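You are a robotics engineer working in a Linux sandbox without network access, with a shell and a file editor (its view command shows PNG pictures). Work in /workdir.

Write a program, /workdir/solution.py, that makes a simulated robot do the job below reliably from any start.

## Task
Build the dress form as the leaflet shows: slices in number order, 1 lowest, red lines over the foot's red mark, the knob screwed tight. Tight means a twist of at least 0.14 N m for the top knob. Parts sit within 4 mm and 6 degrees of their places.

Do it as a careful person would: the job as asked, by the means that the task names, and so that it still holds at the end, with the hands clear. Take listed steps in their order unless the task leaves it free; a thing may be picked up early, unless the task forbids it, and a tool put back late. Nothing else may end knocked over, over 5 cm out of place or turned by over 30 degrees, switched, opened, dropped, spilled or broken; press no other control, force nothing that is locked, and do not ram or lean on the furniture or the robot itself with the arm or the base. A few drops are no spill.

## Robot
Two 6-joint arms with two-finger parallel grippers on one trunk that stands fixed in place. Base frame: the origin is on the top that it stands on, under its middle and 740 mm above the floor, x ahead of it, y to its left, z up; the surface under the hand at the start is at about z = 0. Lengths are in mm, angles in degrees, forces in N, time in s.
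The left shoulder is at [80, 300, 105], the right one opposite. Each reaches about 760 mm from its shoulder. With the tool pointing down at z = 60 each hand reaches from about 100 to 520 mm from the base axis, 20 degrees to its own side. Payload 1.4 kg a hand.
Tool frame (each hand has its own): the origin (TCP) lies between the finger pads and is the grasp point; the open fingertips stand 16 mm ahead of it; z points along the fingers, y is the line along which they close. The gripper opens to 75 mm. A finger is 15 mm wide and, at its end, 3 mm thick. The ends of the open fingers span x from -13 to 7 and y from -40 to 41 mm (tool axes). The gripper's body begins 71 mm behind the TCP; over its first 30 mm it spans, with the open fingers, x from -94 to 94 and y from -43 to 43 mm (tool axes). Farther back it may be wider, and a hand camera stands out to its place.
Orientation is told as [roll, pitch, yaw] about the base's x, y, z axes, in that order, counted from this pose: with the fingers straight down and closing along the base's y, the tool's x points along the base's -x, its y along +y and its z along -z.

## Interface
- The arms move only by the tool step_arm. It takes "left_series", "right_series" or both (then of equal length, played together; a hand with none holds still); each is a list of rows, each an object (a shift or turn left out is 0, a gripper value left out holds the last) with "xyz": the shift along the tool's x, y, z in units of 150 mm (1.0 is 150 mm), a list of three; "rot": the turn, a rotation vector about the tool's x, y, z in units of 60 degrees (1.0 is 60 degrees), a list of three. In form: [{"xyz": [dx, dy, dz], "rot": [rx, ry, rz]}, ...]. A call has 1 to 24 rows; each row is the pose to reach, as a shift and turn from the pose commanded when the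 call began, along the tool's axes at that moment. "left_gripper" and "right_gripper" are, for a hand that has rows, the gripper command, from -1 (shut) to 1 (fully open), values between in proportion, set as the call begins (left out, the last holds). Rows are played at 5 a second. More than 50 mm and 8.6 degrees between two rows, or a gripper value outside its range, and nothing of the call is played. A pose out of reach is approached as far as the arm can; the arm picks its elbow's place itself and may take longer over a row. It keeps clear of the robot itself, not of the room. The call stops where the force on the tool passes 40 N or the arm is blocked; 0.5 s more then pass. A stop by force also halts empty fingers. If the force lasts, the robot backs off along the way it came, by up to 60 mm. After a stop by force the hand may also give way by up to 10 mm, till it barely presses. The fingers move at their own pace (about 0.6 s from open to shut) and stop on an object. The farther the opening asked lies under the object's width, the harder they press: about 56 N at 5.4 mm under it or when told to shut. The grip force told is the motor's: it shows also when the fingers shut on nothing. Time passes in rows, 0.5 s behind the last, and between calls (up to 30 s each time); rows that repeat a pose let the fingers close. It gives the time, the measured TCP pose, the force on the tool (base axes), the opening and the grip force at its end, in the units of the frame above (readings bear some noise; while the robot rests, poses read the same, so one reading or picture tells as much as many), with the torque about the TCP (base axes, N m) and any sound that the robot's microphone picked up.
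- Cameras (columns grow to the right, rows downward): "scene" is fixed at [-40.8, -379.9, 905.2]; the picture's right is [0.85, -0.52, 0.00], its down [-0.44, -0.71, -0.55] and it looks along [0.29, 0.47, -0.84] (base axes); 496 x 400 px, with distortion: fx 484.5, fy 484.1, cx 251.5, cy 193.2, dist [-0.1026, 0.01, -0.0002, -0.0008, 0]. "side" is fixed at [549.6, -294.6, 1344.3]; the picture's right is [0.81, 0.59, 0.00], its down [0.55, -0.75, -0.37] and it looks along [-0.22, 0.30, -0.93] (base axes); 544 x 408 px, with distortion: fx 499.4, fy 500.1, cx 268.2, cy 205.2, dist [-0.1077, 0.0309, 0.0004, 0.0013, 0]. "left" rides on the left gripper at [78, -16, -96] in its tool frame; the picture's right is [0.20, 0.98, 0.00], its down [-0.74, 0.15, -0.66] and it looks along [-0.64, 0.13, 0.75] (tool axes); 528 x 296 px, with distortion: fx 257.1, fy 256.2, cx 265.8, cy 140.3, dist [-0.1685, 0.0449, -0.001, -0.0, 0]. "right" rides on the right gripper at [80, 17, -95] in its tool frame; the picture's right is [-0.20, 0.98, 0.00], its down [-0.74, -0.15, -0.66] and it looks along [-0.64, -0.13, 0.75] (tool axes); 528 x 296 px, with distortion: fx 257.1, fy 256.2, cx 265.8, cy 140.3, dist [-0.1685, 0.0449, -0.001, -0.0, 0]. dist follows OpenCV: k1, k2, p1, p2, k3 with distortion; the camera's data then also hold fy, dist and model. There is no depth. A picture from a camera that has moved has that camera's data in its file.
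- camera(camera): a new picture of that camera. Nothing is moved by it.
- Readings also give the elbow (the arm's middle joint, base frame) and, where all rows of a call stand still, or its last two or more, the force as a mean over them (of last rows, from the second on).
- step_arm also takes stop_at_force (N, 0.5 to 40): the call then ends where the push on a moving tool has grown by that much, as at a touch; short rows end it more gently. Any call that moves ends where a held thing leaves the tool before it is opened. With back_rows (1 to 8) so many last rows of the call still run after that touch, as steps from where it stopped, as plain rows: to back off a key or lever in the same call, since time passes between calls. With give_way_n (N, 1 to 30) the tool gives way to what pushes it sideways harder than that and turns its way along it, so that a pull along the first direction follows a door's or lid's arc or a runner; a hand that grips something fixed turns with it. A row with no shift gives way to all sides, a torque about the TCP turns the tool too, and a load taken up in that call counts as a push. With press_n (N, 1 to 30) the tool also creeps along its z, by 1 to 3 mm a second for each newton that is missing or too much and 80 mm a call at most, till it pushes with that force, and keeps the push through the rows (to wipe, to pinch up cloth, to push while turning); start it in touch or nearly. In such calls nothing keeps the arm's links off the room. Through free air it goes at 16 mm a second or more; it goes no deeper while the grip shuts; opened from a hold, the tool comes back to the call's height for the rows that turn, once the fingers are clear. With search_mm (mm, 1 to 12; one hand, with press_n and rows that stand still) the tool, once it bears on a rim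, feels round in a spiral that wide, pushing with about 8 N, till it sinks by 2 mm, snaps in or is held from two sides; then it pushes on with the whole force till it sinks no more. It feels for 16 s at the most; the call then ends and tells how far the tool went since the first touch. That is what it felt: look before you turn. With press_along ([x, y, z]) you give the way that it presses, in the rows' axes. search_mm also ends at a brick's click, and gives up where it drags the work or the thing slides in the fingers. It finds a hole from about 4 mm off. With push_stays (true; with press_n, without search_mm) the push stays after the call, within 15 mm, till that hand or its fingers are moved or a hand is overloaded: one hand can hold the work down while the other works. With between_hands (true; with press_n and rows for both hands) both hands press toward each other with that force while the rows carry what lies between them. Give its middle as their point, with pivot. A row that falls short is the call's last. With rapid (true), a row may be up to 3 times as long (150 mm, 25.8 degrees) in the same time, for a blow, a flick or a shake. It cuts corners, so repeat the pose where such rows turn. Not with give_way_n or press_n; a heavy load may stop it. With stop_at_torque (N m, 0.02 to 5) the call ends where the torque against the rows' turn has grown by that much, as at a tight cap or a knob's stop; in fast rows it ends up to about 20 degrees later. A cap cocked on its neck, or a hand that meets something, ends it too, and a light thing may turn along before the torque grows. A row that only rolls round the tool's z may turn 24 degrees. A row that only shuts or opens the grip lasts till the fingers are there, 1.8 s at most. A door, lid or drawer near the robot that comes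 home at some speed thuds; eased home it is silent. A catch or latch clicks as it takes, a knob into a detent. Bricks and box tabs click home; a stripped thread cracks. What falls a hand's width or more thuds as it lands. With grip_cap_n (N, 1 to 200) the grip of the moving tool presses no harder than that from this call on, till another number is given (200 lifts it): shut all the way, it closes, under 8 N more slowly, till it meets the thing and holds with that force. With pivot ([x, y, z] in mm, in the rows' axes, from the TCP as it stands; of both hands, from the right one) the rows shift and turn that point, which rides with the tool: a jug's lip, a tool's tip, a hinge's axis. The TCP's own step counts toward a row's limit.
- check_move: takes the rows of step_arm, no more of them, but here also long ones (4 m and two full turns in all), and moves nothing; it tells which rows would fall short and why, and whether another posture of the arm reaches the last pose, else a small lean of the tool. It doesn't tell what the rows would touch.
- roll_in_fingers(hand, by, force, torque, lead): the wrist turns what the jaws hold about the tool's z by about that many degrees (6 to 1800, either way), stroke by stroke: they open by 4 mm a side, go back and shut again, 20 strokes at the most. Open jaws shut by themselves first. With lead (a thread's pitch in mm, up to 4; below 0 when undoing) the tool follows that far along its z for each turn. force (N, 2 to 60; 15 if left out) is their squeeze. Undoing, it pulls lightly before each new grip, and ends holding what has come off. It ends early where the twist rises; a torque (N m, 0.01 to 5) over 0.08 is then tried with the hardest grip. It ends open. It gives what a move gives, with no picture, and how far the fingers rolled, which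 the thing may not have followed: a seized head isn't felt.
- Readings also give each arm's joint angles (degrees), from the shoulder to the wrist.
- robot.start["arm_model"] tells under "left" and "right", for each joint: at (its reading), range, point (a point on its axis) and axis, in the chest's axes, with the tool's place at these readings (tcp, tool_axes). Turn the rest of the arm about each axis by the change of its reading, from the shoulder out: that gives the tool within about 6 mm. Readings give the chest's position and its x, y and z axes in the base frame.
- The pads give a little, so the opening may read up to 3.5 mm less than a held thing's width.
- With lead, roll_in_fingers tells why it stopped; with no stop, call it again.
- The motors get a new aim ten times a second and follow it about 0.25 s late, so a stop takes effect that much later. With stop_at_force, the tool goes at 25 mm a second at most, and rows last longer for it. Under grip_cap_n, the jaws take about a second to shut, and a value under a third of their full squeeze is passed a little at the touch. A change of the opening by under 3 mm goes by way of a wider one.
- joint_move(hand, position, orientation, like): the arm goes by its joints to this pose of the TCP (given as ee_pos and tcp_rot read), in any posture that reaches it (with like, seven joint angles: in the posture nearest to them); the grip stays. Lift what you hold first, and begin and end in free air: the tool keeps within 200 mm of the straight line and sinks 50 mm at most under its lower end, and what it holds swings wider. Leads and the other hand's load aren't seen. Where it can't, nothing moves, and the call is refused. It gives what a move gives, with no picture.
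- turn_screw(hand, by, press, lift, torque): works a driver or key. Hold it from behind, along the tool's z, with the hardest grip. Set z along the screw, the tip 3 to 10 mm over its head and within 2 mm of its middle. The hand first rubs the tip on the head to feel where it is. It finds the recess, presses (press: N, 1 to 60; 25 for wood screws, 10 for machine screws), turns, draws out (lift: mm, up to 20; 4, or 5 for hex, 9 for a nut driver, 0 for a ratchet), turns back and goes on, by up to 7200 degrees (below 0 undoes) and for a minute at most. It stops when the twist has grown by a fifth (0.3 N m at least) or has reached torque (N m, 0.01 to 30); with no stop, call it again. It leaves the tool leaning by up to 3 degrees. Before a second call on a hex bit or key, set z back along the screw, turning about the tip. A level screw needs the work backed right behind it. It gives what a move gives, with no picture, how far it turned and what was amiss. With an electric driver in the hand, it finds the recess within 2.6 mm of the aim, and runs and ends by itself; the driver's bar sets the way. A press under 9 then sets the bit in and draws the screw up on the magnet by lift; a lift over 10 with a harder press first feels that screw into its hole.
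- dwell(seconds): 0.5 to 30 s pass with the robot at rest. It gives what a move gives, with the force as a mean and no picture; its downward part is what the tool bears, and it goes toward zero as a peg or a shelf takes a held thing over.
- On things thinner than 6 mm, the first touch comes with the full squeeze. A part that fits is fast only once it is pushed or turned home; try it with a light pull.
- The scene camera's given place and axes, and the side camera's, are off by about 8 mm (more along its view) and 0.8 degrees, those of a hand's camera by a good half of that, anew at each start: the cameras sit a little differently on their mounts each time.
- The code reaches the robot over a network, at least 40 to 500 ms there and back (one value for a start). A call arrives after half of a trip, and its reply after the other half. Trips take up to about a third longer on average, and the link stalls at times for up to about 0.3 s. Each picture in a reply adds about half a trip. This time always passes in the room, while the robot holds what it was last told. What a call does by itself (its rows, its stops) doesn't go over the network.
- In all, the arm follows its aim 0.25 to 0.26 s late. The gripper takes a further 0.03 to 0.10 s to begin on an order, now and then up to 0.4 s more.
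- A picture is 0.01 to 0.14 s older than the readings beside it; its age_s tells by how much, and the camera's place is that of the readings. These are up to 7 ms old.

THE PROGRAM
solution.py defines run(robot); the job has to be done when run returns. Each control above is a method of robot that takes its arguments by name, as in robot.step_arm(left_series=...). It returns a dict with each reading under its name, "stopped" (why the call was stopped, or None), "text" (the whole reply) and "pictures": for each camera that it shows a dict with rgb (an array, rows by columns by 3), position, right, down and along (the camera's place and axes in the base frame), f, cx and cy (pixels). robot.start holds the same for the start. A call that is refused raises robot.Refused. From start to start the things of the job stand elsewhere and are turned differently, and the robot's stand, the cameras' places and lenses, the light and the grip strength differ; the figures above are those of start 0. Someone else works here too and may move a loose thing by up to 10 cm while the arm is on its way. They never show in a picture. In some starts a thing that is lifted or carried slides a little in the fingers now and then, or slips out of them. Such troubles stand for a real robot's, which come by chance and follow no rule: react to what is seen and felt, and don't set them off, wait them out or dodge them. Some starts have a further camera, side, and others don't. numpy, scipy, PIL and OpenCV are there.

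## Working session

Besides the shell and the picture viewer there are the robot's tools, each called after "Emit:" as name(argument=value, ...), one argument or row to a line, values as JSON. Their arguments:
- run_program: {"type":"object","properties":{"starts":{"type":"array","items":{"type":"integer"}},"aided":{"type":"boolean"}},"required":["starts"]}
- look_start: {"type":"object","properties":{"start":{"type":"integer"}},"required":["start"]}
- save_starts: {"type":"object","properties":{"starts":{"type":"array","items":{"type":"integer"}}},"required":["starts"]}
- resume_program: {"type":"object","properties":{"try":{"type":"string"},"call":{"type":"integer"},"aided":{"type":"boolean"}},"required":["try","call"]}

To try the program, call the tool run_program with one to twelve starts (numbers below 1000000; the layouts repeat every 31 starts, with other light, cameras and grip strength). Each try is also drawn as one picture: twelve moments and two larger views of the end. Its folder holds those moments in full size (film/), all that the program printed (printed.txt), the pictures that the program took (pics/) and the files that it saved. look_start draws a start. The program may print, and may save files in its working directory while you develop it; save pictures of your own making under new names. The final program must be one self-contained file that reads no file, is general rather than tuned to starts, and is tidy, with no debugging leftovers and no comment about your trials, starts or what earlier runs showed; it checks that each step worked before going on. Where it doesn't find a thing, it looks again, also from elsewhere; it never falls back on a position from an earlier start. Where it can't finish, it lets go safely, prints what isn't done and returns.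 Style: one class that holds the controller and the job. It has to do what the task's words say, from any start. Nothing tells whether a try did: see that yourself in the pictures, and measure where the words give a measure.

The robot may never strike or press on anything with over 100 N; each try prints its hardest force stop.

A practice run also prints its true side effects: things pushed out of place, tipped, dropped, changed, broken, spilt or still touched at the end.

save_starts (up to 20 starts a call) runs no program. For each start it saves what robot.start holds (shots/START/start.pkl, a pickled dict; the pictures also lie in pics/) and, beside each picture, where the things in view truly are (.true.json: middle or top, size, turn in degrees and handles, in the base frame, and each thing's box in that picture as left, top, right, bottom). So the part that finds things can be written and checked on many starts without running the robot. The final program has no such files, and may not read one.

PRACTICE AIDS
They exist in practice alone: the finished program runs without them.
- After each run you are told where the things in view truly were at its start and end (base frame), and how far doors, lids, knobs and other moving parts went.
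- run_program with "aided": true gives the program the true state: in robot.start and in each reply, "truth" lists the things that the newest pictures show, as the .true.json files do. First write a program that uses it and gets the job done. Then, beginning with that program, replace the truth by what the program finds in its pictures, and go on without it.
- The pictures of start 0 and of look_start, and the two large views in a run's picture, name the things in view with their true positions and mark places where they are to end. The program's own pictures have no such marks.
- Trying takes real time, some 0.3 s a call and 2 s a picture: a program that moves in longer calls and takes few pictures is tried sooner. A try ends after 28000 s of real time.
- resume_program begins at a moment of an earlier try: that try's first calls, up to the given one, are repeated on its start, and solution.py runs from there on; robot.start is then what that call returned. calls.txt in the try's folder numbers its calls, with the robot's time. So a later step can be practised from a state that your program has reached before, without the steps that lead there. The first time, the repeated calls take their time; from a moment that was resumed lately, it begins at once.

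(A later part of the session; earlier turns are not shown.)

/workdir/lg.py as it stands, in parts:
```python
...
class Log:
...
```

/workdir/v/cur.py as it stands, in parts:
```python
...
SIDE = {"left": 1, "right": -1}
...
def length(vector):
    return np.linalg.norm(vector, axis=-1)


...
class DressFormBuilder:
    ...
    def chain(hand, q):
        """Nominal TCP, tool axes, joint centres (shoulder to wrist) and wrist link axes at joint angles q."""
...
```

```bash
cd /workdir; cat src/g_job*; cat dbg.py d1.py d2.py
```

```text
    # ---------------------------------------------------------------- looking round

    def survey(self, scatter=0):
        """Views of the whole table from both hands."""
        views = []
        for hand in ("right", "left"):
            self.use(hand)
            for q in SURVEY:
                self.travel(hand, q + scatter * self.random.uniform(-1, 1, 6) * [1, 0, 0, 0, 1, 1], 0)
                views.append(self.look(hand))
        return views

    def explore(self):
        """Learns the arms' errors, finds the things and maps the room, keeping high until that is known."""
        cells = ROOM_CORNER[:2] + ROOM_CELL * np.dstack(np.indices(ROOM_SIZE[:2] // ROOM_CELL))
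        self.set_room(np.where(length(np.abs(cells) - [60, 300]) > 150, 270, -100))
        for hand in SIDE:
            self.rise(hand, 315)
        views = self.survey()
        self.calibrate_roughly(views)
        if not self.known:
            raise Trouble("no slice is in sight")
        for index, view in enumerate(views):
            if index % len(SURVEY) < 2:
                self.observe_fingers(view)
            for name in sorted(self.known):
                self.observe(view, name)
        for name in SLICES + ["foot", "collar", "knob", "neck", "stem", "hem plate"]:
            if name not in self.known:
                self.find(name, views)
        self.map_room(views)
        self.first_places = np.array([self.place(name)[0][:2] for name in self.known])

    def views_of(self, target, distance, tilts, count):
        """Views of a point, by the building hand if it can: the handiest one, or several from different sides."""
        for hand in sorted(self.fit_hands(), key=lambda hand: hand != self.builder):
            choices, headings = self.viewpoints(hand, target, distance, tilts)
            if len(choices):
                self.use(hand)
                for share in np.linspace(0.1, 0.9, count):
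                    aside = np.abs(headings - np.quantile(headings, share)) * (count > 1)
                    self.travel(hand, choices[np.argmin(length(choices - self.aim[hand]) + 10 * aside)])
                    yield self.look(hand)
                return

    def search(self, name):
        """Looks for a thing that is not where it was, near there and then all over the table. Tells if it was found."""
        self.known.discard(name)
        if self.place(name)[0].any():
            views = list(self.views_of(self.place(name)[0], 380, [-20, -10, 0, 10, 20], 3))
            if views and self.find(name, views, 0.75):
                return True
        return self.find(name, self.survey(10), 0.65)

    def locate(self, name):
        if name not in self.known and not self.search(name):
            raise Trouble(f"the {name} is not to be found")

    def observe_form(self, view):
        """Learns from the rod, the foot and the top of the stack. Tells which of them the view bears out."""
        names = SLICES[-1:] + ["neck", "collar"] if "knob" in self.stacked else ["foot"] + self.stacked[-2:] + ["rod"]
        fits = {name: self.observe(view, name) for name in names}
        return {name for name, found in fits.items() if found and found.good}

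    def check_foot(self):
        """Looks at the foot from two sides, and searches for it if it is not where it should be."""
        views = self.views_of(self.place("foot")[0] + 40 * UP, 330, [0, 10, 20, 30], 2)
        if not any(["foot" in self.observe_form(view) for view in views]):
            self.known.discard("foot")
            self.locate("foot")

    # ---------------------------------------------------------------- holding parts

    def load_pose(self, hand):
        """The held part's pose in the tool's frame."""
        place, turn = self.camera_mount(hand)
        return place + turn @ self.held[hand].point, turn @ self.held[hand].axes

    def carry_pose(self, hand, point, axes):
        """The tool's pose at which the held part has this pose."""
        offset, turn = self.load_pose(hand)
        return point - apply(axes @ turn.T, offset), axes @ turn.T

    def load_place(self, hand):
        """Where the held part's base is."""
        point, axes = self.pose(hand)
        return point + axes @ self.load_pose(hand)[0]

    def load_balls(self, hand):
        if not self.held[hand]:
            return None
        shape, (offset, turn) = self.shapes[self.held[hand].name], self.load_pose(hand)
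        rim = rot(2, np.arange(90, 450, 30))[..., 0] * (shape.spans[::6, 1:] - 6)
        centres = np.vstack([rim, [0, 0, 0]]) + shape.height / 2 * UP
        return np.c_[offset + centres @ turn.T, np.full(len(centres), max(shape.height / 2 + 2, 8))]

    def feel_load(self, hand):
        """Notices by the fingers' opening that the held part has slipped out."""
        held = self.held[hand]
        if held and self.opening(hand) < 0.5 * held.width:
            self.state[self.slots[held.name][:2]] = self.load_place(hand)[:2]
            self.known.discard(held.name)
            self.held[hand] = None
            raise Trouble(f"the {held.name} slipped out of the fingers")

    def measure_load(self, view):
        """Finds in a view how the part sits in the fingers; it may have slid, or swung about the closing line."""
        held, turn = self.held[view.hand], self.camera_mount(view.hand)[1]
        frame = np.kron(np.eye(2), turn)
        pivot, best = self.relative(view, "tool")[0], None
        for swing, doubt in [(0, 1), (0, 3), (-12, 3), (12, 3), (-25, 3), (25, 3)]:
            spin = from_rotvec(swing * turn[1])
            spread = frame.T @ np.diag(np.square(doubt * np.array([1.5, 1.5, 1.5, 1.5, 2, 2]))) @ frame
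            found = self.fit(view, self.shapes[held.name], pivot + spin @ (held.point - pivot), spin @ held.axes,
                             spread, view.finger_depth)
            if found and (best is None or found.score * found.agreement > 1.1 * best.score * best.agreement):
                best = found
            if best and best.score * best.agreement > 0.85 * held.clarity:
                break
        if best is None or best.score * best.agreement < 0.15:
            raise Trouble(f"the {held.name} can't be made out in the fingers")
        held.point, held.axes, held.clarity = best.point, best.axes, best.score * best.agreement
        view.hand_depth = self.draw(view, view.finger_depth.copy(), self.shapes[held.name], held.point, held.axes)
        return best

    def confirm(self, view, name):
        """Checks in a close view that a part still lies where it is believed to be, and refines that place."""
        slots = self.slots[name]
        self.spread[slots, slots] += np.square([1, 1, 1.5])
        found = self.observe(view, name)
        there = [seen for seen in self.spot_slices(view) if length(seen.place[:2] - self.state[slots][:2]) < 15]
        if not (found and found.good) or any(seen.name != name and seen.likeness > 0.62 for seen in there):
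            self.known.discard(name)
            raise Trouble(f"the {name} is not where it was")

    def pick(self, hand, name, turn, tilt):
        """Takes a part up from the table."""
        def goal(back):
            point, axes = self.grasp_pose(name, self.state[self.slots[name]], turn, tilt)
            return point - back * axes[:, 2], axes

        self.use(hand)
        self.travel(hand, self.joints_for(hand, *goal(APPROACH)), self.open_for(name, turn))
        self.confirm(self.look(hand), name)
        self.slide(hand, *goal(28))
        view = self.look(hand)
        self.confirm(view, name)
        self.slide(hand, *goal(0), stride=8)
        self.settle(hand, *goal(0), within=1.0)
        self.grip(hand, 0)
        if abs(self.opening(hand) + 2 - self.grip_line(name, turn)[0]) > 5 + 6 * (name in SLICES and turn % 180 > 0):
            self.grip(hand, self.open_for(name, turn))
            self.slide(hand, *goal(APPROACH))
            self.known.discard(name)
            raise Trouble(f"the fingers missed the {name}")
        view.q, view.way = self.joints(hand), self.way[hand]
        point, axes, _ = self.relative(view, name)
        self.held[hand] = SimpleNamespace(name=name, point=point, axes=axes, width=self.opening(hand), clarity=0.5,
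                                          opening=self.open_for(name, turn), turn=turn)
        self.rise(hand, self.pose(hand)[0][2] + APPROACH)
        self.measure_load(self.look(hand))

    def let_go(self, hand):
        """Opens the fingers and draws back along them."""
        held, self.held[hand] = self.held[hand], None
        self.grip(hand, held.opening if held else ROD_OPENING)
        self.back_off(hand)

    def back_off(self, hand):
        point, axes = self.pose(hand)
        ways = np.linspace(point - APPROACH * axes[:, 2], point, 12, endpoint=False)
        reached = self.joint_room(hand, self.joints_for(hand, ways, axes)) > 0
        if reached.any():
            self.slide(hand, ways[np.argmax(reached)])

    def put_down(self, hand, place):
        """Sets the held part on the table."""
        def goal(height):
            return self.carry_pose(hand, np.r_[place[:2], height], rot(2, place[2]))

        name = self.held[hand].name
        self.travel(hand, self.joints_for(hand, *goal(APPROACH)))
        self.measure_load(self.look(hand))
        self.slide(hand, *goal(10))
        self.slide(hand, *goal(-1), stride=6)
        self.put(name, np.r_[self.load_place(hand)[:2], place[2]], [2, 2, 4])
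        self.let_go(hand)
        self.confirm(self.look(hand), name)

    def free_hands(self):
        """Puts down whatever is still held, at the nearest place with room."""
        for hand, held in self.held.items():
            if held:
                spots = self.free_spots(held.name, 12)
                spots = spots[self.random.integers(len(spots), size=200)]
                places = np.c_[spots, self.radial(hand, spots) - held.turn + self.random.uniform(-70, 70, 200)]
                points, axes = self.carry_pose(hand, places[:, None] * [1, 1, 0] + np.outer([0, APPROACH], UP),
                                               rot(2, places[:, 2:]))
                room = self.margin(hand, points, axes, held.opening)
                nearness = -length(spots - self.load_place(hand)[:2]) / 100
                self.put_down(hand, places[np.argmax(np.minimum(room, 12) + nearness)])

    # ---------------------------------------------------------------- the job

    def set_foot(self):
        """Turns the foot by its rod, and shifts it if need be, to where the building hand can thread the slices."""
        self.locate("foot")
        for _ in range(6):
            self.builder, goal = self.plan_foot()
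            self.check_foot()
            miss = goal - self.state[self.slots["foot"]]
            if length(miss[:2]) < 10 and abs(wrap(miss[2])) < 8:
                return
            self.move_foot(*self.plan_foot_stroke(goal))
            self.check_foot()
        raise Trouble("the foot could not be set right")

    def move_foot(self, hand, turn, tilt, way):
        """Grips the rod and turns the foot on the table, or carries it over the parts if it also has to shift."""
        self.use(hand)
        point, axes = self.foot_grasp_pose(way[0], turn, tilt)
        self.travel(hand, self.joints_for(hand, point - APPROACH * axes[:, 2], axes), ROD_OPENING)
        if "rod" not in self.observe_form(self.look(hand)):
            return
        points, axes = self.foot_grasp_pose(way, turn, tilt)
        self.slide(hand, points[0], axes[0])
        self.settle(hand, points[0], axes[0], within=1)
        self.grip(hand, 0)
        try:
            if self.opening(hand) > 2:
                if way[1, 3]:
                    self.settle(hand, points[1], axes[1], within=4, lag=10)
                    self.slide(hand, points[-2], axes[-2], stride=8, lag=10)
                    self.slide(hand, points[-1], axes[-1], stride=5, lag=10)
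                self.slide(hand, points[-1], axes[-1])
                self.put("foot", self.state[self.slots["foot"]] + way[-1, :3], [3, 3, 7])
        finally:
            self.let_go(hand)

    def fetch(self, name):
        """Takes a part in the building hand, first laying it elsewhere if it can't go from where it is to the rod."""
        for _ in range(4):
            self.locate(name)
            grasp = self.plan_grasp(name)
            if grasp:
                return self.pick(self.builder, name, *grasp)
            hand, turn, tilt, place = self.plan_move(name)
            self.pick(hand, name, turn, tilt)
            self.put_down(hand, place)
        raise Trouble(f"no grip takes the {name} to the rod")

    def rod_pose(self, height, offset=(0, 0, 0)):
        """The tool's pose with its part's base at a height on the rod, offset along and across the hand and in yaw."""
        held, (point, axes) = self.held[self.builder], self.place("foot")
        shift = axes @ rot(2, held.yaw + held.turn) @ [offset[0], offset[1], height]
        return self.carry_pose(self.builder, point + shift, axes @ rot(2, held.yaw + offset[2]))

    def aim_at_rod(self):
        """Brings the held part over the rod, looking at both until they line up."""
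        hand, held = self.builder, self.held[self.builder]
        rooms = {}
        for held.yaw in [0] if held.name in SLICES else range(0, 360, 10):
            points, axes = map(np.array, zip(self.rod_pose(ROD_TOP + 15), self.rod_pose(self.release_height())))
            aside = abs(wrap(bearing(axes[0, :, 2]) - self.radial(hand, points[0])))
            rooms[held.yaw] = min(self.margin(hand, points, axes, held.opening, ["foot"]), 6) - aside / 30
        held.yaw = max(rooms, key=rooms.get)
        if rooms[held.yaw] < -6:
            raise Trouble(f"the {held.name} sits too badly in the fingers")
        self.travel(hand, self.joints_for(hand, *self.rod_pose(ROD_TOP + 15)))
        for _ in range(3):
            view = self.look(hand)
            self.measure_load(view)
            seen = self.observe_form(view)
            if seen and length(self.rod_pose(ROD_TOP + 15)[0] - self.pose(hand)[0]) < 3:
                return
            self.slide(hand, *self.rod_pose(ROD_TOP + 15))
        if not seen:
            self.free_hands()
            self.set_foot()
            raise Trouble("the rod is not where it was")

    def release_height(self):
        return max(self.seat() + 1.5, ROD_TOP - 85)

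    def lower(self, height, offset):
        """Lowers the held part along the rod. Tells whether it got there; the soft arm gives way if it is held up."""
        self.slide(self.builder, *self.rod_pose(height, offset), stride=6)
        return self.load_place(self.builder)[2] < height + 3

    def thread(self):
        """Puts the held part on the rod, trying a little to each side if it meets the rod's end."""
        hand = self.builder
        for along, across in ROD_TRIES:
            self.slide(hand, *self.rod_pose(ROD_TOP + 4, (along, across, 0)))
            self.settle(hand, *self.rod_pose(ROD_TOP + 4, (along, across, 0)))
            if self.lower(max(ROD_TOP - 10, self.release_height()), (along, across, 0)):
                for twist in (0, 4, -4, 8, -8):
                    if (self.lower(max(ROD_TOP - 26, self.release_height()), (along, across, twist))
                            and self.lower(self.release_height(), (along, across, twist))):
                        return
                    self.slide(hand, *self.rod_pose(ROD_TOP - 9, (along, across, twist)))
            self.slide(hand, self.pose(hand)[0] + (ROD_TOP + 15 - self.load_place(hand)[2]) * UP)
            view = self.look(hand)
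            self.measure_load(view)
            self.observe_form(view)
        raise Trouble(f"the {self.held[hand].name} does not go on the rod")

    def stack(self, name):
        """Fetches a part, threads it and checks that it has slid to its seat."""
        self.fetch(name)
        self.aim_at_rod()
        self.thread()
        self.stacked.append(name)
        self.let_go(self.builder)
        if not self.seated(name):
            self.stacked.pop()
            if self.search(name):
                raise Trouble(f"the {name} is not on the rod")
            self.stacked.append(name)
            print(f"The {name} was let go on the rod, but its seat could not be made out.")

    def seated(self, name):
        """Tells whether a view, from where the hand is or from elsewhere, shows a part on its seat."""
        if self.seat(name) > 130 and name in self.observe_form(self.look(self.builder)):
            return True
        seat = self.place("foot")[0] + self.seat() * UP
        return any(name in self.observe_form(view) for count in (1, 3)
                   for view in self.views_of(seat, 280, range(0, 61, 10), count))

    def start_knob(self):
        """Fetches the knob and sets it on the stud, which goes a little way into it."""
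        hand = self.builder
        self.fetch("knob")
        self.aim_at_rod()
        for along, across in ROD_TRIES:
            self.slide(hand, *self.rod_pose(ROD_TOP + 3, (along, across, 0)))
            self.settle(hand, *self.rod_pose(ROD_TOP + 3, (along, across, 0)))
            self.lower(KNOB_REST - 3, (along, across, 0))
            view = self.look(hand)
            self.measure_load(view)
            self.observe_form(view)
            if self.load_place(hand)[2] < (KNOB_REST + ROD_TOP) / 2:
                self.stacked.append("knob")
                return self.let_go(hand)
            self.slide(hand, self.pose(hand)[0] + 6 * UP)
        raise Trouble("the knob does not go on the stud")

    def knob_gap(self):
        """Looks how far the knob is above the collar. If it isn't on the rod, it counts as loose again."""
        view = self.look(self.builder)
        self.observe_form(view)
        point, axes, _ = self.relative(view, "knob")
        frame = np.kron(np.eye(2), axes)
        spread = frame @ np.diag(np.square([1.2, 1.2, 2.5, 1.5, 1.5, 0.1])) @ frame.T
        found = self.fit(view, self.shapes["knob"], point + 3 * axes[:, 2], axes, spread, view.hand_depth)
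        if found is None or found.score * found.agreement < 0.2:
            self.stacked.remove("knob")
            self.known.discard("knob")
            self.back_off(self.builder)
            raise Trouble("the knob is not on the stud")
        return (found.point - point) @ axes[:, 2]

    def turn_knob(self, twists, force):
        """One clockwise stroke, which ends early if the knob is tight. Gives the angle turned and whether it is."""
        hand, (points, axes) = self.builder, self.knob_arc()
        self.slide(hand, points[0], axes[0])
        self.grip(hand, 0, force)
        turned, tight = 0, False
        for q in self.joints_for(hand, points, axes)[2::2]:
            if tight or self.opening(hand) < 22 or not self.play(hand, self.rows_between(hand, self.aim[hand], q, 30)):
                break
            turned += 2 * KNOB_STEP
            twists.append(self.reading[hand + "_ft_torque"][2])
            tight = np.mean(twists[-2:]) - np.clip(np.median(twists), 0, 0.1) > KNOB_TWIST
        self.grip(hand, self.open_for("knob"))
        return turned, tight

    def fit_knob(self):
        """Screws the knob down until it takes a firm twist; the form's own weight is all that holds against it."""
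        if "knob" not in self.stacked:
            self.start_knob()
        hand, (points, axes) = self.builder, self.knob_arc()
        point, axes = points[len(points) // 2], axes[len(points) // 2]
        self.travel(hand, self.joints_for(hand, point - APPROACH * axes[:, 2], axes), self.open_for("knob"))
        gap, total, twists = self.knob_gap(), 0, [0]
        self.slide(hand, point, axes)
        while total < 9 * 360:
            turned, tight = self.turn_knob(twists, 25 if gap > 5.5 and total < 540 else 200)
            gap, total = self.knob_gap(), total + (1000 if tight else max(turned, 30))
            if tight and gap < 4:
                return self.back_off(hand)
        self.back_off(hand)
        raise Trouble("the knob does not get tight")

    def persist(self, step, *arguments):
        """Repeats a step that went wrong, a few times at most."""
        for tries_left in range(5, -1, -1):
            try:
                self.free_hands()
                return step(*arguments)
            except Trouble as trouble:
                if not tries_left:
                    raise
                print(f"{trouble}; trying again")

    def build(self):
        try:
            self.explore()
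            self.persist(self.set_foot)
            for name in PARTS[:-1]:
                self.persist(self.stack, name)
            self.persist(self.fit_knob)
            print("The dress form is built and its knob is tight.")
        except (Trouble, self.robot.Refused) as trouble:
            print(f"Stopped: {trouble}. Not done: {', '.join(name for name in PARTS if name not in self.stacked)}.")
        for hand in SIDE:
            with contextlib.suppress(Trouble, self.robot.Refused):
                self.free_hands()
                self.use(hand)


def run(robot):
    DressFormBuilder(robot).build()
import pickle,time,traceback,os,json
np.set_printoptions(precision=1,suppress=True,linewidth=200)
NM={'dress form foot':'foot','turned stem':'stem','hem plate':'hem plate','pale neck':'neck','brass collar':'collar','top knob':'knob'}
NM.update({f'number {w} slice':f'slice {i+1}' for i,w in enumerate('one two three four five six seven eight nine'.split())})
class Tap:
    def __init__(s,r,n=0): s.r=r; s.n=n; s.start=r.start; s.Refused=r.Refused; s.T={}; s.calls=[]; s.take(r.start)
    def take(s,rep):
        for t in rep.get('truth') or []: s.T[NM.get(t['name'],t['name'])]=t
    def __getattr__(s,k):
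        def f(**a):
            s.n+=1; rep=getattr(s.r,k)(**a); s.take(rep)
            s.calls.append((s.n,k,{x:y for x,y in a.items() if 'series' not in x},{x:y for x,y in rep.items() if x not in('pictures','truth')}))
            if rep.get('stopped') or any('out of reach' in x for x in rep): s.stops=s.__dict__.get('stops',0)+1; s.stops<6 and print('  !call',s.n,str(rep.get('stopped'))[:70],[rep[x][:70] for x in rep if 'reach' in x])
            if k!='camera':
                for x in rep:
                    if 'sound' in x or 'heard' in x or 'microphone' in x: s.sounds=getattr(s,'sounds',[]) if 'sounds' in s.__dict__ else []; s.sounds.append((s.n,rep[x]))
            return rep
        return f
KEEP='way aim aim_lost held stacked known first_scores builder table room first_places state spread mount posture random'.split()
class Dbg(DressFormBuilder):
    verbose=0
    def __init__(s,robot,snap=None):
        s.log=[]; s.out=open('detail.txt','w')
        if snap:
            d=pickle.load(open(snap,'rb')); robot.start.setdefault('pictures',{}); robot.start['pictures']=d['pics']
        DressFormBuilder.__init__(s,Tap(robot,d['n'] if snap else 0)); s.pics={h:{k:v for k,v in robot.start['pictures'][h].items() if k!='rgb'} for h in SIDE}
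        if snap: s.__dict__.update(d['vars']); s.reading=dict(d['reading'],**{k:v for k,v in robot.start.items() if k!='pictures'})
    def say(s,*a): print(s.robot.n,*a,file=s.out,flush=True)
    def snap(s,tag): pickle.dump(dict(n=s.robot.n,pics=s.pics,reading={k:v for k,v in s.reading.items() if k!='pictures'},vars={k:getattr(s,k) for k in KEEP+[x for x in getattr(s,'more',[])] if hasattr(s,k)}),open('snap_%s_%d.pkl'%(tag.replace(' ',''),s.robot.n),'wb'))
    def look(s,hand):
        v=DressFormBuilder.look(s,hand); import copy,sys
        s.log.append(dict(n=s.robot.n,hand=hand,by=sys._getframe(1).f_code.co_name,picture={k:x for k,x in v.picture.items() if k!='rgb'},way=v.way,opening=v.opening,state=s.state.copy(),spread=s.spread.copy(),posture=dict(s.posture),held=copy.deepcopy(s.held),known=set(s.known),stacked=list(s.stacked),truth=dict(s.robot.T)))
        return v
    def observe(s,view,name):
        f=DressFormBuilder.observe(s,view,name)
        if s.verbose: s.say('   see',name,None if f is None else 'sc %.2f ag %.2f su %.1f sh %.2f %s %s'%(f.score,f.agreement,f.surprise,f.share,f.change,'' if f.good else 'BAD'))
        return f
    def find(s,*a):
        v,s.verbose=s.verbose,0; r=DressFormBuilder.find(s,*a); s.verbose=v; s.say('find',a[0],r,s.state[s.slots[a[0]]],s.first_scores.get(a[0])); return r
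    def measure_load(s,view):
        h=view.hand; p0,a0=s.load_pose(h); f=DressFormBuilder.measure_load(s,view); p,a=s.load_pose(h); t=s.robot.T.get(s.held[h].name); A=s.pose(h)[1]@a
        s.say('   load sc %.2f ag %.2f'%(f.score,f.agreement),'moved',p-p0,to_rotvec(a@a0.T),'tilt %.1f'%np.degrees(np.arccos(A[2,2])),'true',t and t['tilt'],'w %.1f'%s.opening(h)); return f
    def play(s,h,*a,**k):
        ok=DressFormBuilder.play(s,h,*a,**k); s.robot.calls[-1][3]['aim']=s.aim[h].copy(); s.robot.calls[-1][3]['q']=s.joints(h); s.robot.calls[-1][3]['by']=__import__('sys')._getframe(1).f_code.co_name; return ok
    def pick(s,*a): s.say('pick',*a,s.state[s.slots[a[1]]]); s.picks=getattr(s,'picks',0)+1; return DressFormBuilder.pick(s,*a)
    def put_down(s,*a): s.say('put',*a); return DressFormBuilder.put_down(s,*a)
    def move_foot(s,*a): s.say('move foot',s.state[s.slots['foot']],*a[:3],a[3][0,2],a[3][-1]); return DressFormBuilder.move_foot(s,*a)
    def lower(s,height,offset):
        ok=DressFormBuilder.lower(s,height,offset); h=s.builder; held=s.held[h]; p,A=s.place('foot')
        e=(s.load_place(h)-p-height*UP)@(A@rot(2,held.yaw+held.turn)); s.say('   lower',round(height),offset,ok,e); s.blocks=getattr(s,'blocks',0)+(not ok); return ok
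    def knob_gap(s):
        g=DressFormBuilder.knob_gap(s); T=s.robot.T; s.say('   gap %.1f'%g,'knob' in T and (T['knob']['centre'],T['knob']['yaw'],T['knob']['tilt'],T['slice 9']['yaw'])); return g
    def turn_knob(s,tw,f):
        n=len(tw); r=DressFormBuilder.turn_knob(s,tw,f); s.say('stroke',f,r,tw[n:]); s.tw=tw; return r
    def explore(s):
        DressFormBuilder.explore(s); s.verbose=1; T=s.robot.T
        print('found',len(s.known),'missing',set(THINGS)-s.known,'hands',s.fit_hands(),'off',{n:int(length(s.place(n)[0][:2]-T[n]['centre'][:2])) for n in s.known if n in T and length(s.place(n)[0][:2]-T[n]['centre'][:2])>8})
    def persist(s,step,*a):
        tag=a[0] if a else step.__name__; s.snap(tag); s.say('=====',tag); s.picks=s.blocks=0
        r=DressFormBuilder.persist(s,step,*a); s.sum=getattr(s,'sum','')+' %s:%d/%d'%(tag[:2]+tag[-1],s.picks,s.blocks); return r
    def done(s):
        print('picks/blocks',getattr(s,'sum',''),'calls',s.robot.n,'t',s.reading.get('t'),'twists',getattr(s,'tw',[])[-5:])
        pickle.dump(s.log,open('log.pkl','wb')); pickle.dump(s.robot.calls,open('calls.pkl','wb')); s.snap('end')
def guarded(B,f):
    try: f()
    except Exception: traceback.print_exc()
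    finally: B.done()
def run(robot):
    B=Dbg(robot); guarded(B,B.build)
def run(robot):
    B=Dbg(robot,'/workdir/runs/017_start3/snap_knob_560.pkl'); B.verbose=1; guarded(B,lambda:B.persist(B.fit_knob))
```

```bash
cd /workdir; cat ed.py lg.py build.py; cat dev.py | head -60; ls runs; cat t10.py t13.py t14.py
```

```text
def sub(f,a,b):
    f='src/'+f+'.py' if '.' not in f else f
    s=open(f).read(); assert s.count(a)==1,(f,a,s.count(a)); open(f,'w').write(s.replace(a,b))
def method(f,name,text):
    "replace a whole method"
    import re
    f='src/'+f+'.py'; s=open(f).read(); m=re.search(r'(    @staticmethod\n)?    def %s\('%name,s); assert m,name
    n=re.search(r'\n\n(?=    @|    def |    # ---|\ndef )',s[m.end():]); j=m.end()+n.start()+1 if n else len(s)
    text=text.strip('\n')
    open(f,'w').write(s[:m.start()]+(text+'\n'+s[j:] if text else s[j+1:]))
from dev import *
from PIL import Image
import copy,types
class Log:
    def __init__(s,run):
        run='runs/'+run if not run.startswith('runs') else run
        s.run=run; s.L={e['n']:e for e in pickle.load(open(run+'/log.pkl','rb'))}; s.C={c[0]:c for c in pickle.load(open(run+'/calls.pkl','rb'))}
        d=pickle.load(open(glob.glob(run+'/snap_end*')[0],'rb')); R=types.SimpleNamespace(start=dict(d['reading'],pictures=d['pics'])); R.camera=lambda camera:{'pictures':{camera:s.pic}}
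        s.B=DressFormBuilder(R); s.B.__dict__.update(d['vars']); s.off=None
    def snap(s,tag):
        d=pickle.load(open(sorted(glob.glob(s.run+'/snap_%s*'%tag))[-1],'rb')); s.B.__dict__.update(d['vars']); s.B.reading.update(d['reading']); return s.B
    def rgb(s,n):
        if s.off is None:
            F=sorted(glob.glob(s.run+'/pics/*.png'),key=lambda f:int(os.path.basename(f).split('_')[0])); s.off=dict(zip(sorted(s.L)[::-1],F[::-1]))
        return np.array(Image.open(s.off[n]).convert('RGB'))
    def view(s,n,restore=True):
        e=s.L[n]; B=s.B; h=e['hand']
        if restore:
            for k in('state','spread','posture'): setattr(B,k,copy.deepcopy(e[k]))
        for k in('held','known','stacked'): setattr(B,k,copy.deepcopy(e[k]))
        s.pic=dict(e['picture'],rgb=s.rgb(n)); B.way[h]=e['way']; B.reading.update(s.C[max(k for k in s.C if k<=n and s.C[k][1]!='camera')][3]); B.reading[h+'_grip_width']=e['opening']
        return B.look(h)
    def calls(s,a,b,h='left'):
        for n in range(a,b+1):
            _,k,arg,r=s.C[n]
            if k=='camera': print(n,'cam'); continue
            print(n,k[:5],{x.replace(h+'_',''):(round(y,2) if isinstance(y,float) else y) for x,y in arg.items() if x not in('like','position','orientation')},'t',r['t'],r[h+'_ee_pos'],r[h+'_tcp_rot'],'F',r[h+'_force'],'w',r[h+'_grip_width'],r['stopped'] or '')
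    def show(s,ns,cols=3,sc=1.0,gam=.7):
        sheet([cv2.putText(cv2.resize((255*(s.rgb(n)[...,::-1]/255.)**gam).astype(np.uint8),None,fx=sc,fy=sc),str(n),(4,16),0,.6,(0,255,255),2) for n in ns],cols)
import sys,glob
s=''.join(open(p).read() for p in sorted(glob.glob('src/*.py')))
if len(sys.argv)>1: s=s[:s.index('\ndef run(robot)')]+'\n'+open('dbg.py').read()+open(sys.argv[1]).read()
compile(s,'solution.py','exec'); open('solution.py','w').write(s)
"offline harness: replays logged pictures through the real class"
import os; os.environ["OMP_NUM_THREADS"]=os.environ["OPENBLAS_NUM_THREADS"]="1"
import glob,pickle,numpy as np,cv2,time,sys
from lay import truth
np.set_printoptions(precision=2,suppress=True,linewidth=200)
open("v/cur.py","w").write("".join(open(p).read() for p in sorted(glob.glob("src/*.py")))); exec(compile(open("v/cur.py").read(),"v/cur.py","exec")); cv2.setNumThreads(1)
NM={'dress form foot':'foot','turned stem':'stem','hem plate':'hem plate','pale neck':'neck','brass collar':'collar','top knob':'knob'}
NM.update({f'number {w} slice':f'slice {i+1}' for i,w in enumerate('one two three four five six seven eight nine'.split())})
def tplaces(i,T=None):
    out={}
    for n,t in (T or truth(i%31)).items():
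        if n not in NM: continue
        n=NM[n]; off=0
        if n in SLICES: k=SLICES.index(n); z=TORSO[2*k:2*k+3]; off=(z[:,1].max()-z[:,2].max())/2
        out[n]=np.r_[np.array(t['centre'][:2])+(rot(2,t['yaw'])@[0,off,0])[:2],t['yaw']]
    return out
class Replay:
    def __init__(s,i): s.start=pickle.load(open(f'shots/{i}/start.pkl','rb'))
    def camera(s,camera): return {'pictures':{camera:s.pic}}
def builder(i): return DressFormBuilder(Replay(i))
def views(B,run,tags=None):
    V=[]
    for tag,e in pickle.load(open(run+'/log.pkl','rb')):
        if not e.get('pictures') or (tags and not tag.startswith(tags)): continue
        h=list(e['pictures'])[0]
        if h not in SIDE: continue
        B.robot.pic=e['pictures'][h]; B.reading[h+'_grip_width']=e[h+'_grip_width']; B.way[h]=e['way'][h] if 'way' in e else np.zeros(6)
        v=B.look(h); v.tag=tag; V.append(v)
    return V
def overlay(v,E,sc=4,pad=12,box=None,gam=0.8):
    P=np.vstack([e.pixels for e in E]); lo=np.maximum(P.min(0)-pad,0).astype(int); hi=(P.max(0)+pad).astype(int)
    if box is not None: lo,hi=np.array(box[:2]),np.array(box[2:])
    im=v.picture['rgb'][lo[1]:hi[1],lo[0]:hi[0],::-1]
    if sc>20: sc=sc/max(im.shape[:2])
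    im=cv2.resize(im,None,fx=sc,fy=sc,interpolation=cv2.INTER_CUBIC); im=(255*(im/255.)**gam).astype(np.uint8)
    for e in E:
        for p,a,m in zip(e.pixels,e.across,e.marked):
            c=(p-lo+0.5)*sc-0.5; cv2.circle(im,tuple(np.round(c*8).astype(int)),7,(255,255,0) if m else (0,255,0),-1,cv2.LINE_AA,3)
    return im
def sheet(ims,cols,out='v/a.png'):
    from mont import mont; mont(ims,out,cols,1.0)
003_start3
004_start0
005_start0
006_start0
007_start0
008_start0
009_start0
010_start0
011_start12
011_start13
011_start23
011_start4
011_start5
011_start8
012_start1
012_start12
012_start2
012_start3
012_start43
012_start6
012_start7
013_start12
014_start12
015_start0
016_start12
016_start3
016_start8
017_start3
018_start3
019_start3
020_start1
020_start10
020_start12
020_start24
020_start6
020_start7
from dev import *
def synth(i):
    B=builder(i); T=tplaces(i)
    for n in T: B.put(n,T[n],[.5,.5,.5])
    B.spread[:84,:84]*=0.01
    X,Y=np.meshgrid(*[ROOM_CORNER[k]+np.arange(0,ROOM_SIZE[k],8)+4 for k in(0,1)],indexing='ij'); P=np.array([T[n][:2] for n in T])
    x0=max(500,T['foot'][0]+60,max(T[n][0]+25 for n in T )+25); yc=np.mean([P[:,1].min(),P[:,1].max()])
    H=np.full(X.shape,-100.); leaf=(X>x0)&(abs(Y-yc-40)<200)&(length(np.dstack([X,Y])[:,:,None]-P).min(-1)>35); H[leaf]=np.clip((X[leaf]-x0+12)*1.9,45,266)
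    H[(Y<P[:,1].min()-60)&(X>200)|(Y>P[:,1].max()+70)|(X<95)&(abs(abs(Y)-300)<100)]=45
    B.table=ndimage.distance_transform_edt(H<0)*8; B.set_room(H); B.first_places=P
    return B,T
if __name__=='__main__':
  for i in map(int,sys.argv[1:]):
    B,T=synth(i); t=time.time(); out=''
    for k in range(6):
        h,f=B.plan_foot(); B.builder=h; m=f-B.state[B.slots['foot']]
        if length(m[:2])<10 and abs(wrap(m[2]))<8: break
        try: hh,tu,ti,w=B.plan_foot_stroke(f)
        except Trouble: out+=' NOGRIP'; break
        B.put('foot',B.state[B.slots['foot']]+w[-1,:3],[.5]*3); out+=' [%s %d %d%s]'%(hh[0],length(w[-1,:2]),w[-1,2],'s' if w[0,2] else '')
    out+=' arc %d'%len(B.knob_arc()[0])
    if os.environ.get('FOOT'): print(i,h[0],'r %d'%length(f[:2]-[60,300*SIDE[h]]),out,flush=True); continue
    for n in PARTS:
        if n not in T: out+=' ?'; B.stacked.append(n); continue
        for k in range(4):
            g=B.plan_grasp(n)
            if g: out+=' %d'%g[1]; break
            try: hh,tu,ti,pl=B.plan_move(n)
            except Trouble: out+=' [%s FAIL %.0f]'%(n,B.dev_room); break
            B.put(n,pl,[.5]*3); out+=' '+hh[0].upper()+('/%d'%tu if n in SLICES and tu%180 else '')+('(%.0f)'%B.dev_room if B.dev_room<4 else '')+'>'
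        B.stacked.append(n)
    print(i,h[0],'r %d moved %d turned %d'%(length(f[:2]-[60,300*SIDE[h]]),length(f[:2]-T['foot'][:2]),wrap(f[2]-T['foot'][2])),out,'%.0fs'%(time.time()-t),flush=True)
from lg import *
import re
for run in sys.argv[1:]:
    L=Log(run); lines=[l.split() for l in open(L.run+'/detail.txt') if re.match(r'\d+ pick',l)]
    for l in lines:
        n=int(l[0]); h=l[2]; k=5 if l[3] in('slice','hem') else 4; name=' '.join(l[3:k]); turn=int(l[k]); tilt=float(l[k+1])
        g=next((m for m in range(n+1,n+16) if m in L.C and L.C[m][3].get('by')=='grip'),None)
        if g is None: continue
        w=L.C[g][3][h+'_grip_width']; w2=L.C[g+1][3].get(h+'_grip_width',0); want=L.B.grip_line(name,turn)[0]
        if (name in SLICES and turn%180) or abs(w-want+1)>2.5 or abs(w2-w)>1: print(run,n,g,h,name,turn,tilt,'want %.1f got %.1f then %.1f'%(want,w,w2),L.C[g+1][3].get('by'),(L.C[g+1][3].get('stopped') or '')[:20])
from lg import *
for run in sys.argv[1:]:
    L=Log(run); B=L.B; h=B.builder; print(run); last=None
    ns=sorted(L.L)
    for n,m in zip(ns,ns[1:]):
        e=L.L[n]
        if e['by'] in('aim_at_rod',) and L.L[m]['by']!='aim_at_rod':
            name=e['held'][h].name; T=e['truth']; B.state=L.L[m]['state']; B.held=copy.deepcopy(e['held']); B.stacked=e['stacked']; B.spread=e['spread'].copy(); B.posture=dict(e['posture'])
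            v=L.view(n); B.measure_load(v); B.observe_form(v)
            p,a=B.true_chain(h,v.q,None,v.way)[:2]; lp=p+a@B.load_pose(h)[0]; f=B.place('foot')[0]
            ref=[k for k in ['foot']+e['stacked'] if k in T and k not in SLICES[4:8]][-1]
            c=B.shapes[name].faces.reshape(-1,3); c=(c.min(0)+c.max(0))/2; A=a@B.load_pose(h)[1]; lp=lp+A@c
            est=lp-f; true=np.array(T[name]['centre'])-np.array(T[ref]['centre'])*[1,1,0]; fr=rot(2,B.radial(h,f))
            print(n,name,'err(est-true) radial,side,z',((est-true)@fr).round(1),'foot est',f[:2].round(1),'true',T[ref]['centre'][:2],ref)
```

View /workdir/start0/pics/000_scene.png

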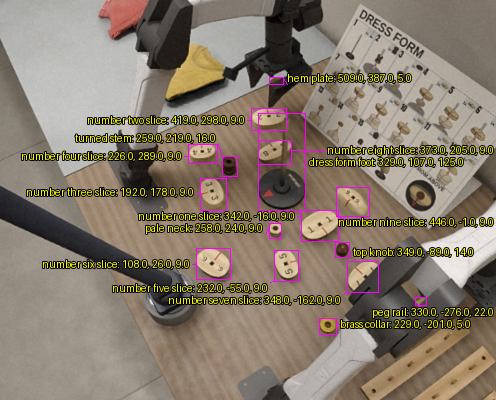

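```bash
cd /workdir; cat > t19.py <<'E'
from lg import *
rows=[]
for run in ['020_start1','020_start6','020_start7','020_start24','020_start10','020_start12']:
    L=Log(run); B=L.B; prev={}; way={h:np.zeros(6) for h in SIDE}; R=[]
    for n in sorted(L.C):
        _,k,arg,r=L.C[n]
        if 'aim' not in r: continue
        q=r['q']; 
        h=min(SIDE,key=lambda h:length(B.chain(h,q)[0]-r[h+'_ee_pos']))
        if h in prev:
            pq,pa,pw,pby=prev[h]
            w=np.clip(pw+(r['aim']-pa)/0.2,-1,1)
            if r['by']=='slide' and pby in('slide',) and not r['stopped']:
                J=np.array([(B.chain(h,q+0.01*np.eye(6)[j])[0]-B.chain(h,q)[0])/0.01 for j in range(6)]).T
                e0=B.chain(h,pa)[0]-B.chain(h,pq)[0]; e1=B.chain(h,r['aim'])[0]-B.chain(h,q)[0]
                R.append((n,e0,e1,J,pw,w,B.chain(h,q)[0]-B.chain(h,pq)[0],B.chain(h,q)[0][2],pa-pq,r['aim']-q))
        else: w=np.zeros(6)
        prev[h]=(q,r['aim'],w,r['by'])
    R=[x for x in R if length(x[1])<5 and length(x[2])<5]
    e0,e1,J,pw,w,mv=[np.array([x[k] for x in R]) for k in range(1,7)]
    rms=lambda x:np.sqrt((x**2).sum(-1).mean()).round(2)
    A=(J*w[:,None]).reshape(-1,6); c=np.linalg.lstsq(A,e1.ravel(),rcond=None)[0]
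    A2=(J*(w-pw)[:,None]).reshape(-1,6); c2=np.linalg.lstsq(A2,(e1-e0).ravel(),rcond=None)[0]
    A3=np.c_[A,J.reshape(-1,6)]; c3=np.linalg.lstsq(A3,e1.ravel(),rcond=None)[0]
    print(run,len(R),'lag',rms(e1),'keep',rms(e1-e0),'way only',rms(e1-(A@c).reshape(-1,3)),c,'keep+dway',rms(e1-e0-(A2@c2).reshape(-1,3)),c2,'way+const',rms(e1-(A3@c3).reshape(-1,3)),c3[6:])
E
python3 t19.py
```

```text
020_start1 134 lag 2.64 keep 1.51 way only 1.77 [0.12 0.34 0.24 0.4  0.19 0.05] keep+dway 1.4 [0.03 0.13 0.08 0.08 0.08 0.11] way+const 1.73 [ 0.03  0.04 -0.05 -0.02  0.24  0.45]
020_start6 254 lag 2.97 keep 2.01 way only 2.7 [0.07 0.22 0.24 0.22 0.12 0.33] keep+dway 1.92 [ 0.06  0.11  0.07  0.05  0.06 -0.01] way+const 2.56 [-0.19 -0.08  0.28 -0.23 -0.2   0.4 ]
020_start7 133 lag 2.51 keep 1.54 way only 1.82 [ 0.1   0.25  0.17  0.39  0.02 -0.36] keep+dway 1.46 [0.05 0.1  0.02 0.03 0.09 0.05] way+const 1.6 [-0.23  0.09 -0.1  -0.11 -0.44 -0.36]
020_start24 195 lag 2.47 keep 1.74 way only 1.94 [0.19 0.25 0.23 0.31 0.21 0.01] keep+dway 1.61 [0.05 0.04 0.14 0.06 0.06 0.06] way+const 1.87 [-0.09  0.17 -0.14  0.15 -0.07 -0.17]
020_start10 52 lag 2.06 keep 1.27 way only 1.46 [0.09 0.25 0.21 0.31 0.11 0.19] keep+dway 1.17 [0.05 0.05 0.07 0.05 0.15 0.34] way+const 1.22 [ 0.17 -0.01  0.05 -0.33  0.2  -0.16]
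020_start12 5 lag 1.45 keep 1.94 way only 0.93 [ 0.04  0.23  0.25  0.25 -0.15 -0.17] keep+dway 1.3 [-0.04  0.17  0.09  0.13 -0.09 -0.24] way+const 0.09 [ 36.66  16.15 -37.45  27.54 143.49 142.44]
```

```bash
cd /workdir; for r in 020_start1 020_start6 020_start24; do echo $r; grep -E "=====|lower" runs/$r/detail.txt | sed -e 's/   */ /g; s/lower //; s/(0, 0, 0) //' | tr '\n' ';' | sed 's/[0-9]* =====/\n/g' | cut -c1-420; done
```

```text
020_start1

 set_foot;
 stem;98 240 True [-0.8 -1.2 0.2];99 224 True [-1. -0.3 -0.5];100 165 True [ 0.1 -0.7 0.6];
 hem plate;123 240 True [-0.4 1.1 0.2];124 224 True [-0.5 -0.2 -1.8];125 165 True [ 0.1 -0.1 0.2];
 slice 1;146 240 True [-1. -0. -1.6];147 224 True [-0.9 -0.3 -0.5];148 165 True [-0.6 0.3 -0.7];
 slice 2;182 240 True [0.4 0.8 0.5];183 224 True [ 0.4 -0.5 -1.9];184 165 True [-0.1 -0.6 -0.3];
 slice 3;222 240 True [ 0.2 -0.2 0.3];223 224 True [-0. -0.3 -0.3];224 165 True [-0.7 -0.8 -0.4];
 slice 4;268 240 True [1.1 0.1 1. ];269 224 True [-0.1 -0.5 -0.8];270 165 True [ 0.4 -0.5 -0.4];
 slice 5;314 240 True [-0.9 0.7 -0.3];315 224 True [-0.5 -0.1 -1. ];316 165 True [ 0.1 -0.5 0.3];
 slice 6;355 240 True [-0.4 0.1 -1.1];356 224 True [ 0.3 -0.9 0.2];357 165 True [ 0.6 -0.4 0.8];
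 slice 7;411 240 True [-0.8 0.3 -0.5];412 224 True [-0.4 -0.1 -0.9];413 165 True [-0.4 0.1 -1. ];
 slice 8;452 240 True [-0.2 0.7 -0.8];453 224 True [ 0. 0.2 -1. ];454 182 True [-0.3 -0.3 1.5];
 slice 9;492 240 True [ 0.6 0.5 -1.2];493 224 True [-0.2 0.3 0.1];494 198 True [-0.1 -0.2 -0.1];
 neck;516 240 True [ 0.5 0.3 -0.4];517 224 True [ 0.1 0.3 -0.7];518 216 True [-0.3 -0.9 1. ];
 collar;563 240 True [-0.5 0.3 -1.4];564 234 True [-0.9 0.4 -1.1];565 234 True [-1. -0.1 -0.5];
 fit_knob;581 244 False [ 1.2 -0.3 3.8];
020_start6

 set_foot;
 stem;127 240 True [ 0.6 0.1 -2.6];128 224 True [-0.9 0.1 -0.1];129 165 True [-0.4 0.2 -0.7];
 hem plate;316 240 True [-1.3 0.1 -0.2];317 224 True [-0.5 0.1 -1.8];318 165 True [-0.9 -0.1 1.3];
 slice 1;340 240 True [-0.3 -0.7 -1.1];341 224 True [-0.9 0.2 -0.8];342 165 True [-0.1 0.1 0.2];
 slice 2;389 240 True [-0.1 -0.2 -1.7];390 224 True [-0.2 -0.1 -0. ];391 165 True [-0.2 0.6 -0.5];
 slice 3;414 240 True [-0.3 -0.4 -2. ];415 224 True [-0.5 0. 0.2];416 165 True [ 0.4 0.3 -1.1];
 slice 4;464 240 True [-0.6 -0.3 -2.6];465 224 True [-0.5 0.3 -1.5];466 165 True [-0.1 0.5 -1. ];
 slice 5;495 240 True [ 0.2 -0.2 -1.3];496 224 True [-0.2 0.4 -2.7];497 165 True [ 0. -0. 0.2];
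 slice 6;538 240 True [0.1 0. 2.4];539 224 True [ 0.9 -0. 2.9];540 165 False [1. 0.7 6. ];542 224 (0, 0, 4) True [1.1 0.4 2. ];543 165 (0, 0, 4) False [1.2 0.6 3.7];545 224 (0, 0, -4) False [ 0.9 -0.3 3.9];547 224 (0, 0, 8) False [0.8 0.4 6. ];549 224 (0, 0, -8) False [-0. 0.8 8.2];558 240 (2, 0, 0) False [ 2.8 -0.6 9.8];566 240 (-2, 0, 0) True [-2.5 -0.8 2.2];567 224 (-2, 0, 0) False [-2. -0.2 3.3];569 224 (-2, 0, 4
 slice 7;644 240 False [-1.3 0.3 4.1];652 240 (2, 0, 0) False [ 1.4 0.2 10.1];660 240 (-2, 0, 0) True [-2. -0.2 2. ];661 224 (-2, 0, 0) True [-2.3 0.1 2.1];662 165 (-2, 0, 0) True [-2.4 0.3 2.9];
 slice 8;712 240 True [-0.4 -0.1 -1.2];713 224 False [-1.5 0.5 3.4];715 224 (0, 0, 4) False [-1.5 0.3 5.1];717 224 (0, 0, -4) False [-1.9 1.1 6.3];719 224 (0, 0, 8) False [-1.7 0.6 7.5];721 224 (0, 0, -8) False [-1.3 -0.7 5.9];730 240 (2, 0, 0) True [-0.3 -0.7 2.9];731 224 (2, 0, 0) False [-1.2 -0.5 3.6];733 224 (2, 0, 4) False [-1.4 -0.1 5.4];735 224 (2, 0, -4) False [-1. -0.5 4.6];737 224 (2, 0, 8) False [-1.4 0.1 
 slice 9;867 240 True [-0.9 -0. -1.9];868 224 True [-2. -0.2 -1.7];869 198 True [-1.6 0. -1. ];
 neck;892 240 True [-0.9 -0.3 1.7];893 224 False [-0.6 -0.2 17.1];895 224 (0, 0, 4) False [-0. 0.7 16.7];897 224 (0, 0, -4) False [-0.4 -0.1 16.8];899 224 (0, 0, 8) False [ 0.1 1.1 17. ];901 224 (0, 0, -8) False [ 0.2 -0.8 16.5];910 240 (2, 0, 0) False [ 3.8 0.3 11. ];915 240 (-2, 0, 0) True [-1.6 -0.5 -0. ];916 224 (-2, 0, 0) True [-2.2 -0.2 0.8];917 216 (-2, 0, 0) True [-2.3 0.2 0.2];
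 collar;942 240 True [-1.6 -0.7 -1.5];943 234 True [-2.6 -0.2 -1.4];944 234 True [-2.4 0.1 -1.4];
 fit_knob;965 244 False [ 0.2 -1.5 6.8];971 244 (2, 0, 0) False [2.7 0.2 7.2];979 244 (-2, 0, 0) False [-0.2 -1. 4.6];987 244 (0, 2, 0) False [0.9 1.3 3.8];995 244 (0, -2, 0) False [-0.2 -2.7 4.5];1003 244 (4, 0, 0) False [0.4 0.2 4.1];
020_start24

 set_foot;
 stem;103 240 True [-0.4 0.7 0.1];104 224 True [-0.3 0.1 -0.5];105 165 True [-0.2 -0.6 0.1];
 hem plate;130 240 True [-0.6 1. -0.2];131 224 True [-0.4 -0.5 0. ];132 165 True [-0.5 -0.3 0.1];
 slice 1;151 240 True [-0.7 -0.1 -1.6];152 224 True [-1.8 -0.3 -0.6];153 165 True [-1.8 0.4 -1.4];
 slice 2;174 240 True [-0.6 -0.1 -0.1];175 224 True [-1.9 -0.8 -1.1];176 165 True [-1.6 0.1 -1. ];
 slice 3;216 240 True [-0.7 -0.2 0.6];217 224 True [-1.1 -0.8 -0.1];218 165 True [-1.4 -0.8 -0.8];
 slice 4;256 240 True [ 0.1 1.1 -0.4];257 224 True [-1. 0.2 0.5];258 165 True [-0.7 0.1 -0.2];
 slice 5;297 240 True [-1.7 -0.7 0.1];298 224 True [-0.8 0. -0.4];299 165 True [-0.5 0. -0.3];
 slice 6;345 240 True [-0.2 0.4 -0.1];346 224 True [-0.4 -0.3 -1.4];347 165 True [ 0.2 -0.2 0.5];
 slice 7;388 240 True [-0.5 -0.2 0.1];389 224 True [-0.9 -0.8 -1.2];390 165 True [-0.8 -0.6 1.3];
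 slice 8;430 240 True [-1.2 0.4 -0.4];431 224 True [-0.7 -0.3 0.2];432 182 True [-0.3 -0.5 -0.9];
 slice 9;474 240 True [-1.1 -0.8 0.2];475 224 True [-0.3 -0.1 -0.8];476 198 True [-0.5 -0.1 -0.1];
 neck;495 240 True [ 0.7 -1.1 -0.3];496 224 True [-0.5 -0.3 0.3];497 216 True [ 0.3 -0.7 0.1];
 collar;520 240 True [-1. 0.5 -1.5];521 234 True [-1. -0.3 -0.8];522 234 True [-0.5 -0.6 -0.9];
 fit_knob;540 244 False [ 0.4 -0.2 5.8];544 244 (2, 0, 0) False [ 2.7 -0. 6.4];550 244 (-2, 0, 0) False [0.4 0.9 4.3];556 244 (0, 2, 0) False [0.3 2.1 6.9];562 244 (0, -2, 0) False [ 0.4 -2.2 6.8];567 244 (4, 0, 0) False [3.7 0.5 6.6];575 244 (-4, 0, 0) False [-3.3 0.7 6.9];579 244 False [0.9 0.4 4. ];606 244 False [ 1.1 -0.3 6.2];614 244 (2, 0, 0) False [3. 0.4 7. ];622 244 (-2, 0, 0) False [-2.1 0.1 7.2];630 244 (0
```

```bash
cd /workdir; time (FOOT=1 python3 t10.py $(seq 0 2 30) > v/f0.txt & FOOT=1 python3 t10.py $(seq 1 2 29) > v/f1.txt; wait); sort -n v/f0.txt v/f1.txt; grep -h "move foot" runs/020*/detail.txt; cat runs/020_start12/printed.txt | head -20
```

```text
0 l r 331  [l 0 -80] [l 0 -30] arc 13
1 r r 388  [r 0 35] arc 13
2 l r 356  [l 0 24] arc 13
3 l r 273  [l 0 44s] arc 13
4 l r 334  [l 0 -40] [l 0 -24] arc 13
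5 l r 211  [r 60 0] arc 11
6 r r 386  [r 84 0] arc 13
7 l r 370  [l 0 98s] [l 0 20] arc 13
8 l r 286  [l 0 30] [l 0 30] arc 13
9 r r 358  arc 13
10 l r 259  [l 0 -30] [l 0 -34s] arc 13
11 l r 377  [l 0 -98s] [l 0 -27] arc 13
12 l r 261  [r 103 -60] arc 13
13 l r 287  [l 0 -43s] arc 13
14 l r 321  arc 13
15 r r 326  [r 0 37] arc 13
16 l r 386  [l 0 32] arc 13
17 l r 383  [l 0 28] arc 13
18 l r 285  [l 0 -43s] arc 13
19 l r 304  arc 13
20 r r 365  [r 0 49s] arc 13
21 l r 283  arc 13
22 l r 288  arc 13
23 l r 435  [l 27 -70] [l 0 -37] arc 13
24 l r 257  [l 73 0] arc 13
25 l r 308  [l 0 36s] arc 13
26 l r 307  [l 0 -70] [l 0 -28] arc 13
27 l r 369  [l 0 25] arc 13
28 l r 350  [l 0 38] arc 13
29 l r 316  [l 0 35] arc 13
30 r r 356  [r 0 25s] arc 13
61 move foot [246.3  39.7  10.6] left 0 46 -18.0 [  0.   0. -50.   0.]
61 move foot [312.  353.8 270.6] left 90 46 0.0 [  0.  -0. -30.   0.]
77 move foot [312.  358.9 243.5] left 180 38 -18.0 [  0.   -0.  -35.3   0. ]
63 move foot [115.8 150.  198. ] right 270 38 0.0 [ 16.2 -58.  -40.    0. ]
71 move foot [115.8 149.8 198. ] right 270 38 0.0 [ 40.2 -49.8 -50.    0. ]
83 move foot [115.9 149.7 198.1] right 270 38 0.0 [ 56.1 -97.7 -68.8   0. ]
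105 move foot [110.1 123.5 196.7] right 270 38 0.0 [ 61.9 -71.5 -67.4   0. ]
118 move foot [109.8 122.4 196.8] right 270 38 0.0 [ 62.2 -70.4 -67.5   0. ]
132 move foot [110.  122.1 196.8] right 270 38 0.0 [ 54.  -70.1 -60.    0. ]
62 move foot [159.5 142.9 318.5] left 0 38 0.0 [ 52.5 -50.9  -0.1   0. ]
63 move foot [462.2 -63.1   3.8] right 0 38 0.0 [-50.2 -52.9   0.1   0. ]
61 move foot [343.9  62.7   6.3] left 270 60 18.0 [ 0.  0. 98.  0.]
found 15 missing set() hands ['left', 'right'] off {}
  !call 66 stopped in row 5 (right hand): the arm was blocked; the commanded pose []
the right arm was stopped; trying again
  !call 78 stopped in row 2 (right hand): the arm was blocked; the commanded pose []
the right arm was stopped; trying again
  !call 90 stopped in row 4 (right hand): the arm was blocked; the commanded pose []
the right arm was stopped; trying again
  !call 98 stopped in row 7 (right hand): the arm was blocked; the commanded pose []
  !call 110 stopped in row 2 (right hand): the arm was blocked; the commanded pose []
the right arm was stopped; trying again
the right arm was stopped; trying again
Stopped: the right arm was stopped. Not done: stem, hem plate, slice 1, slice 2, slice 3, slice 4, slice 5, slice 6, slice 7, slice 8, slice 9, neck, collar, knob.
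picks/blocks  calls 141 t 348.1 twists []
real	2m25.488s
user	3m49.498s
sys	0m5.967s
```

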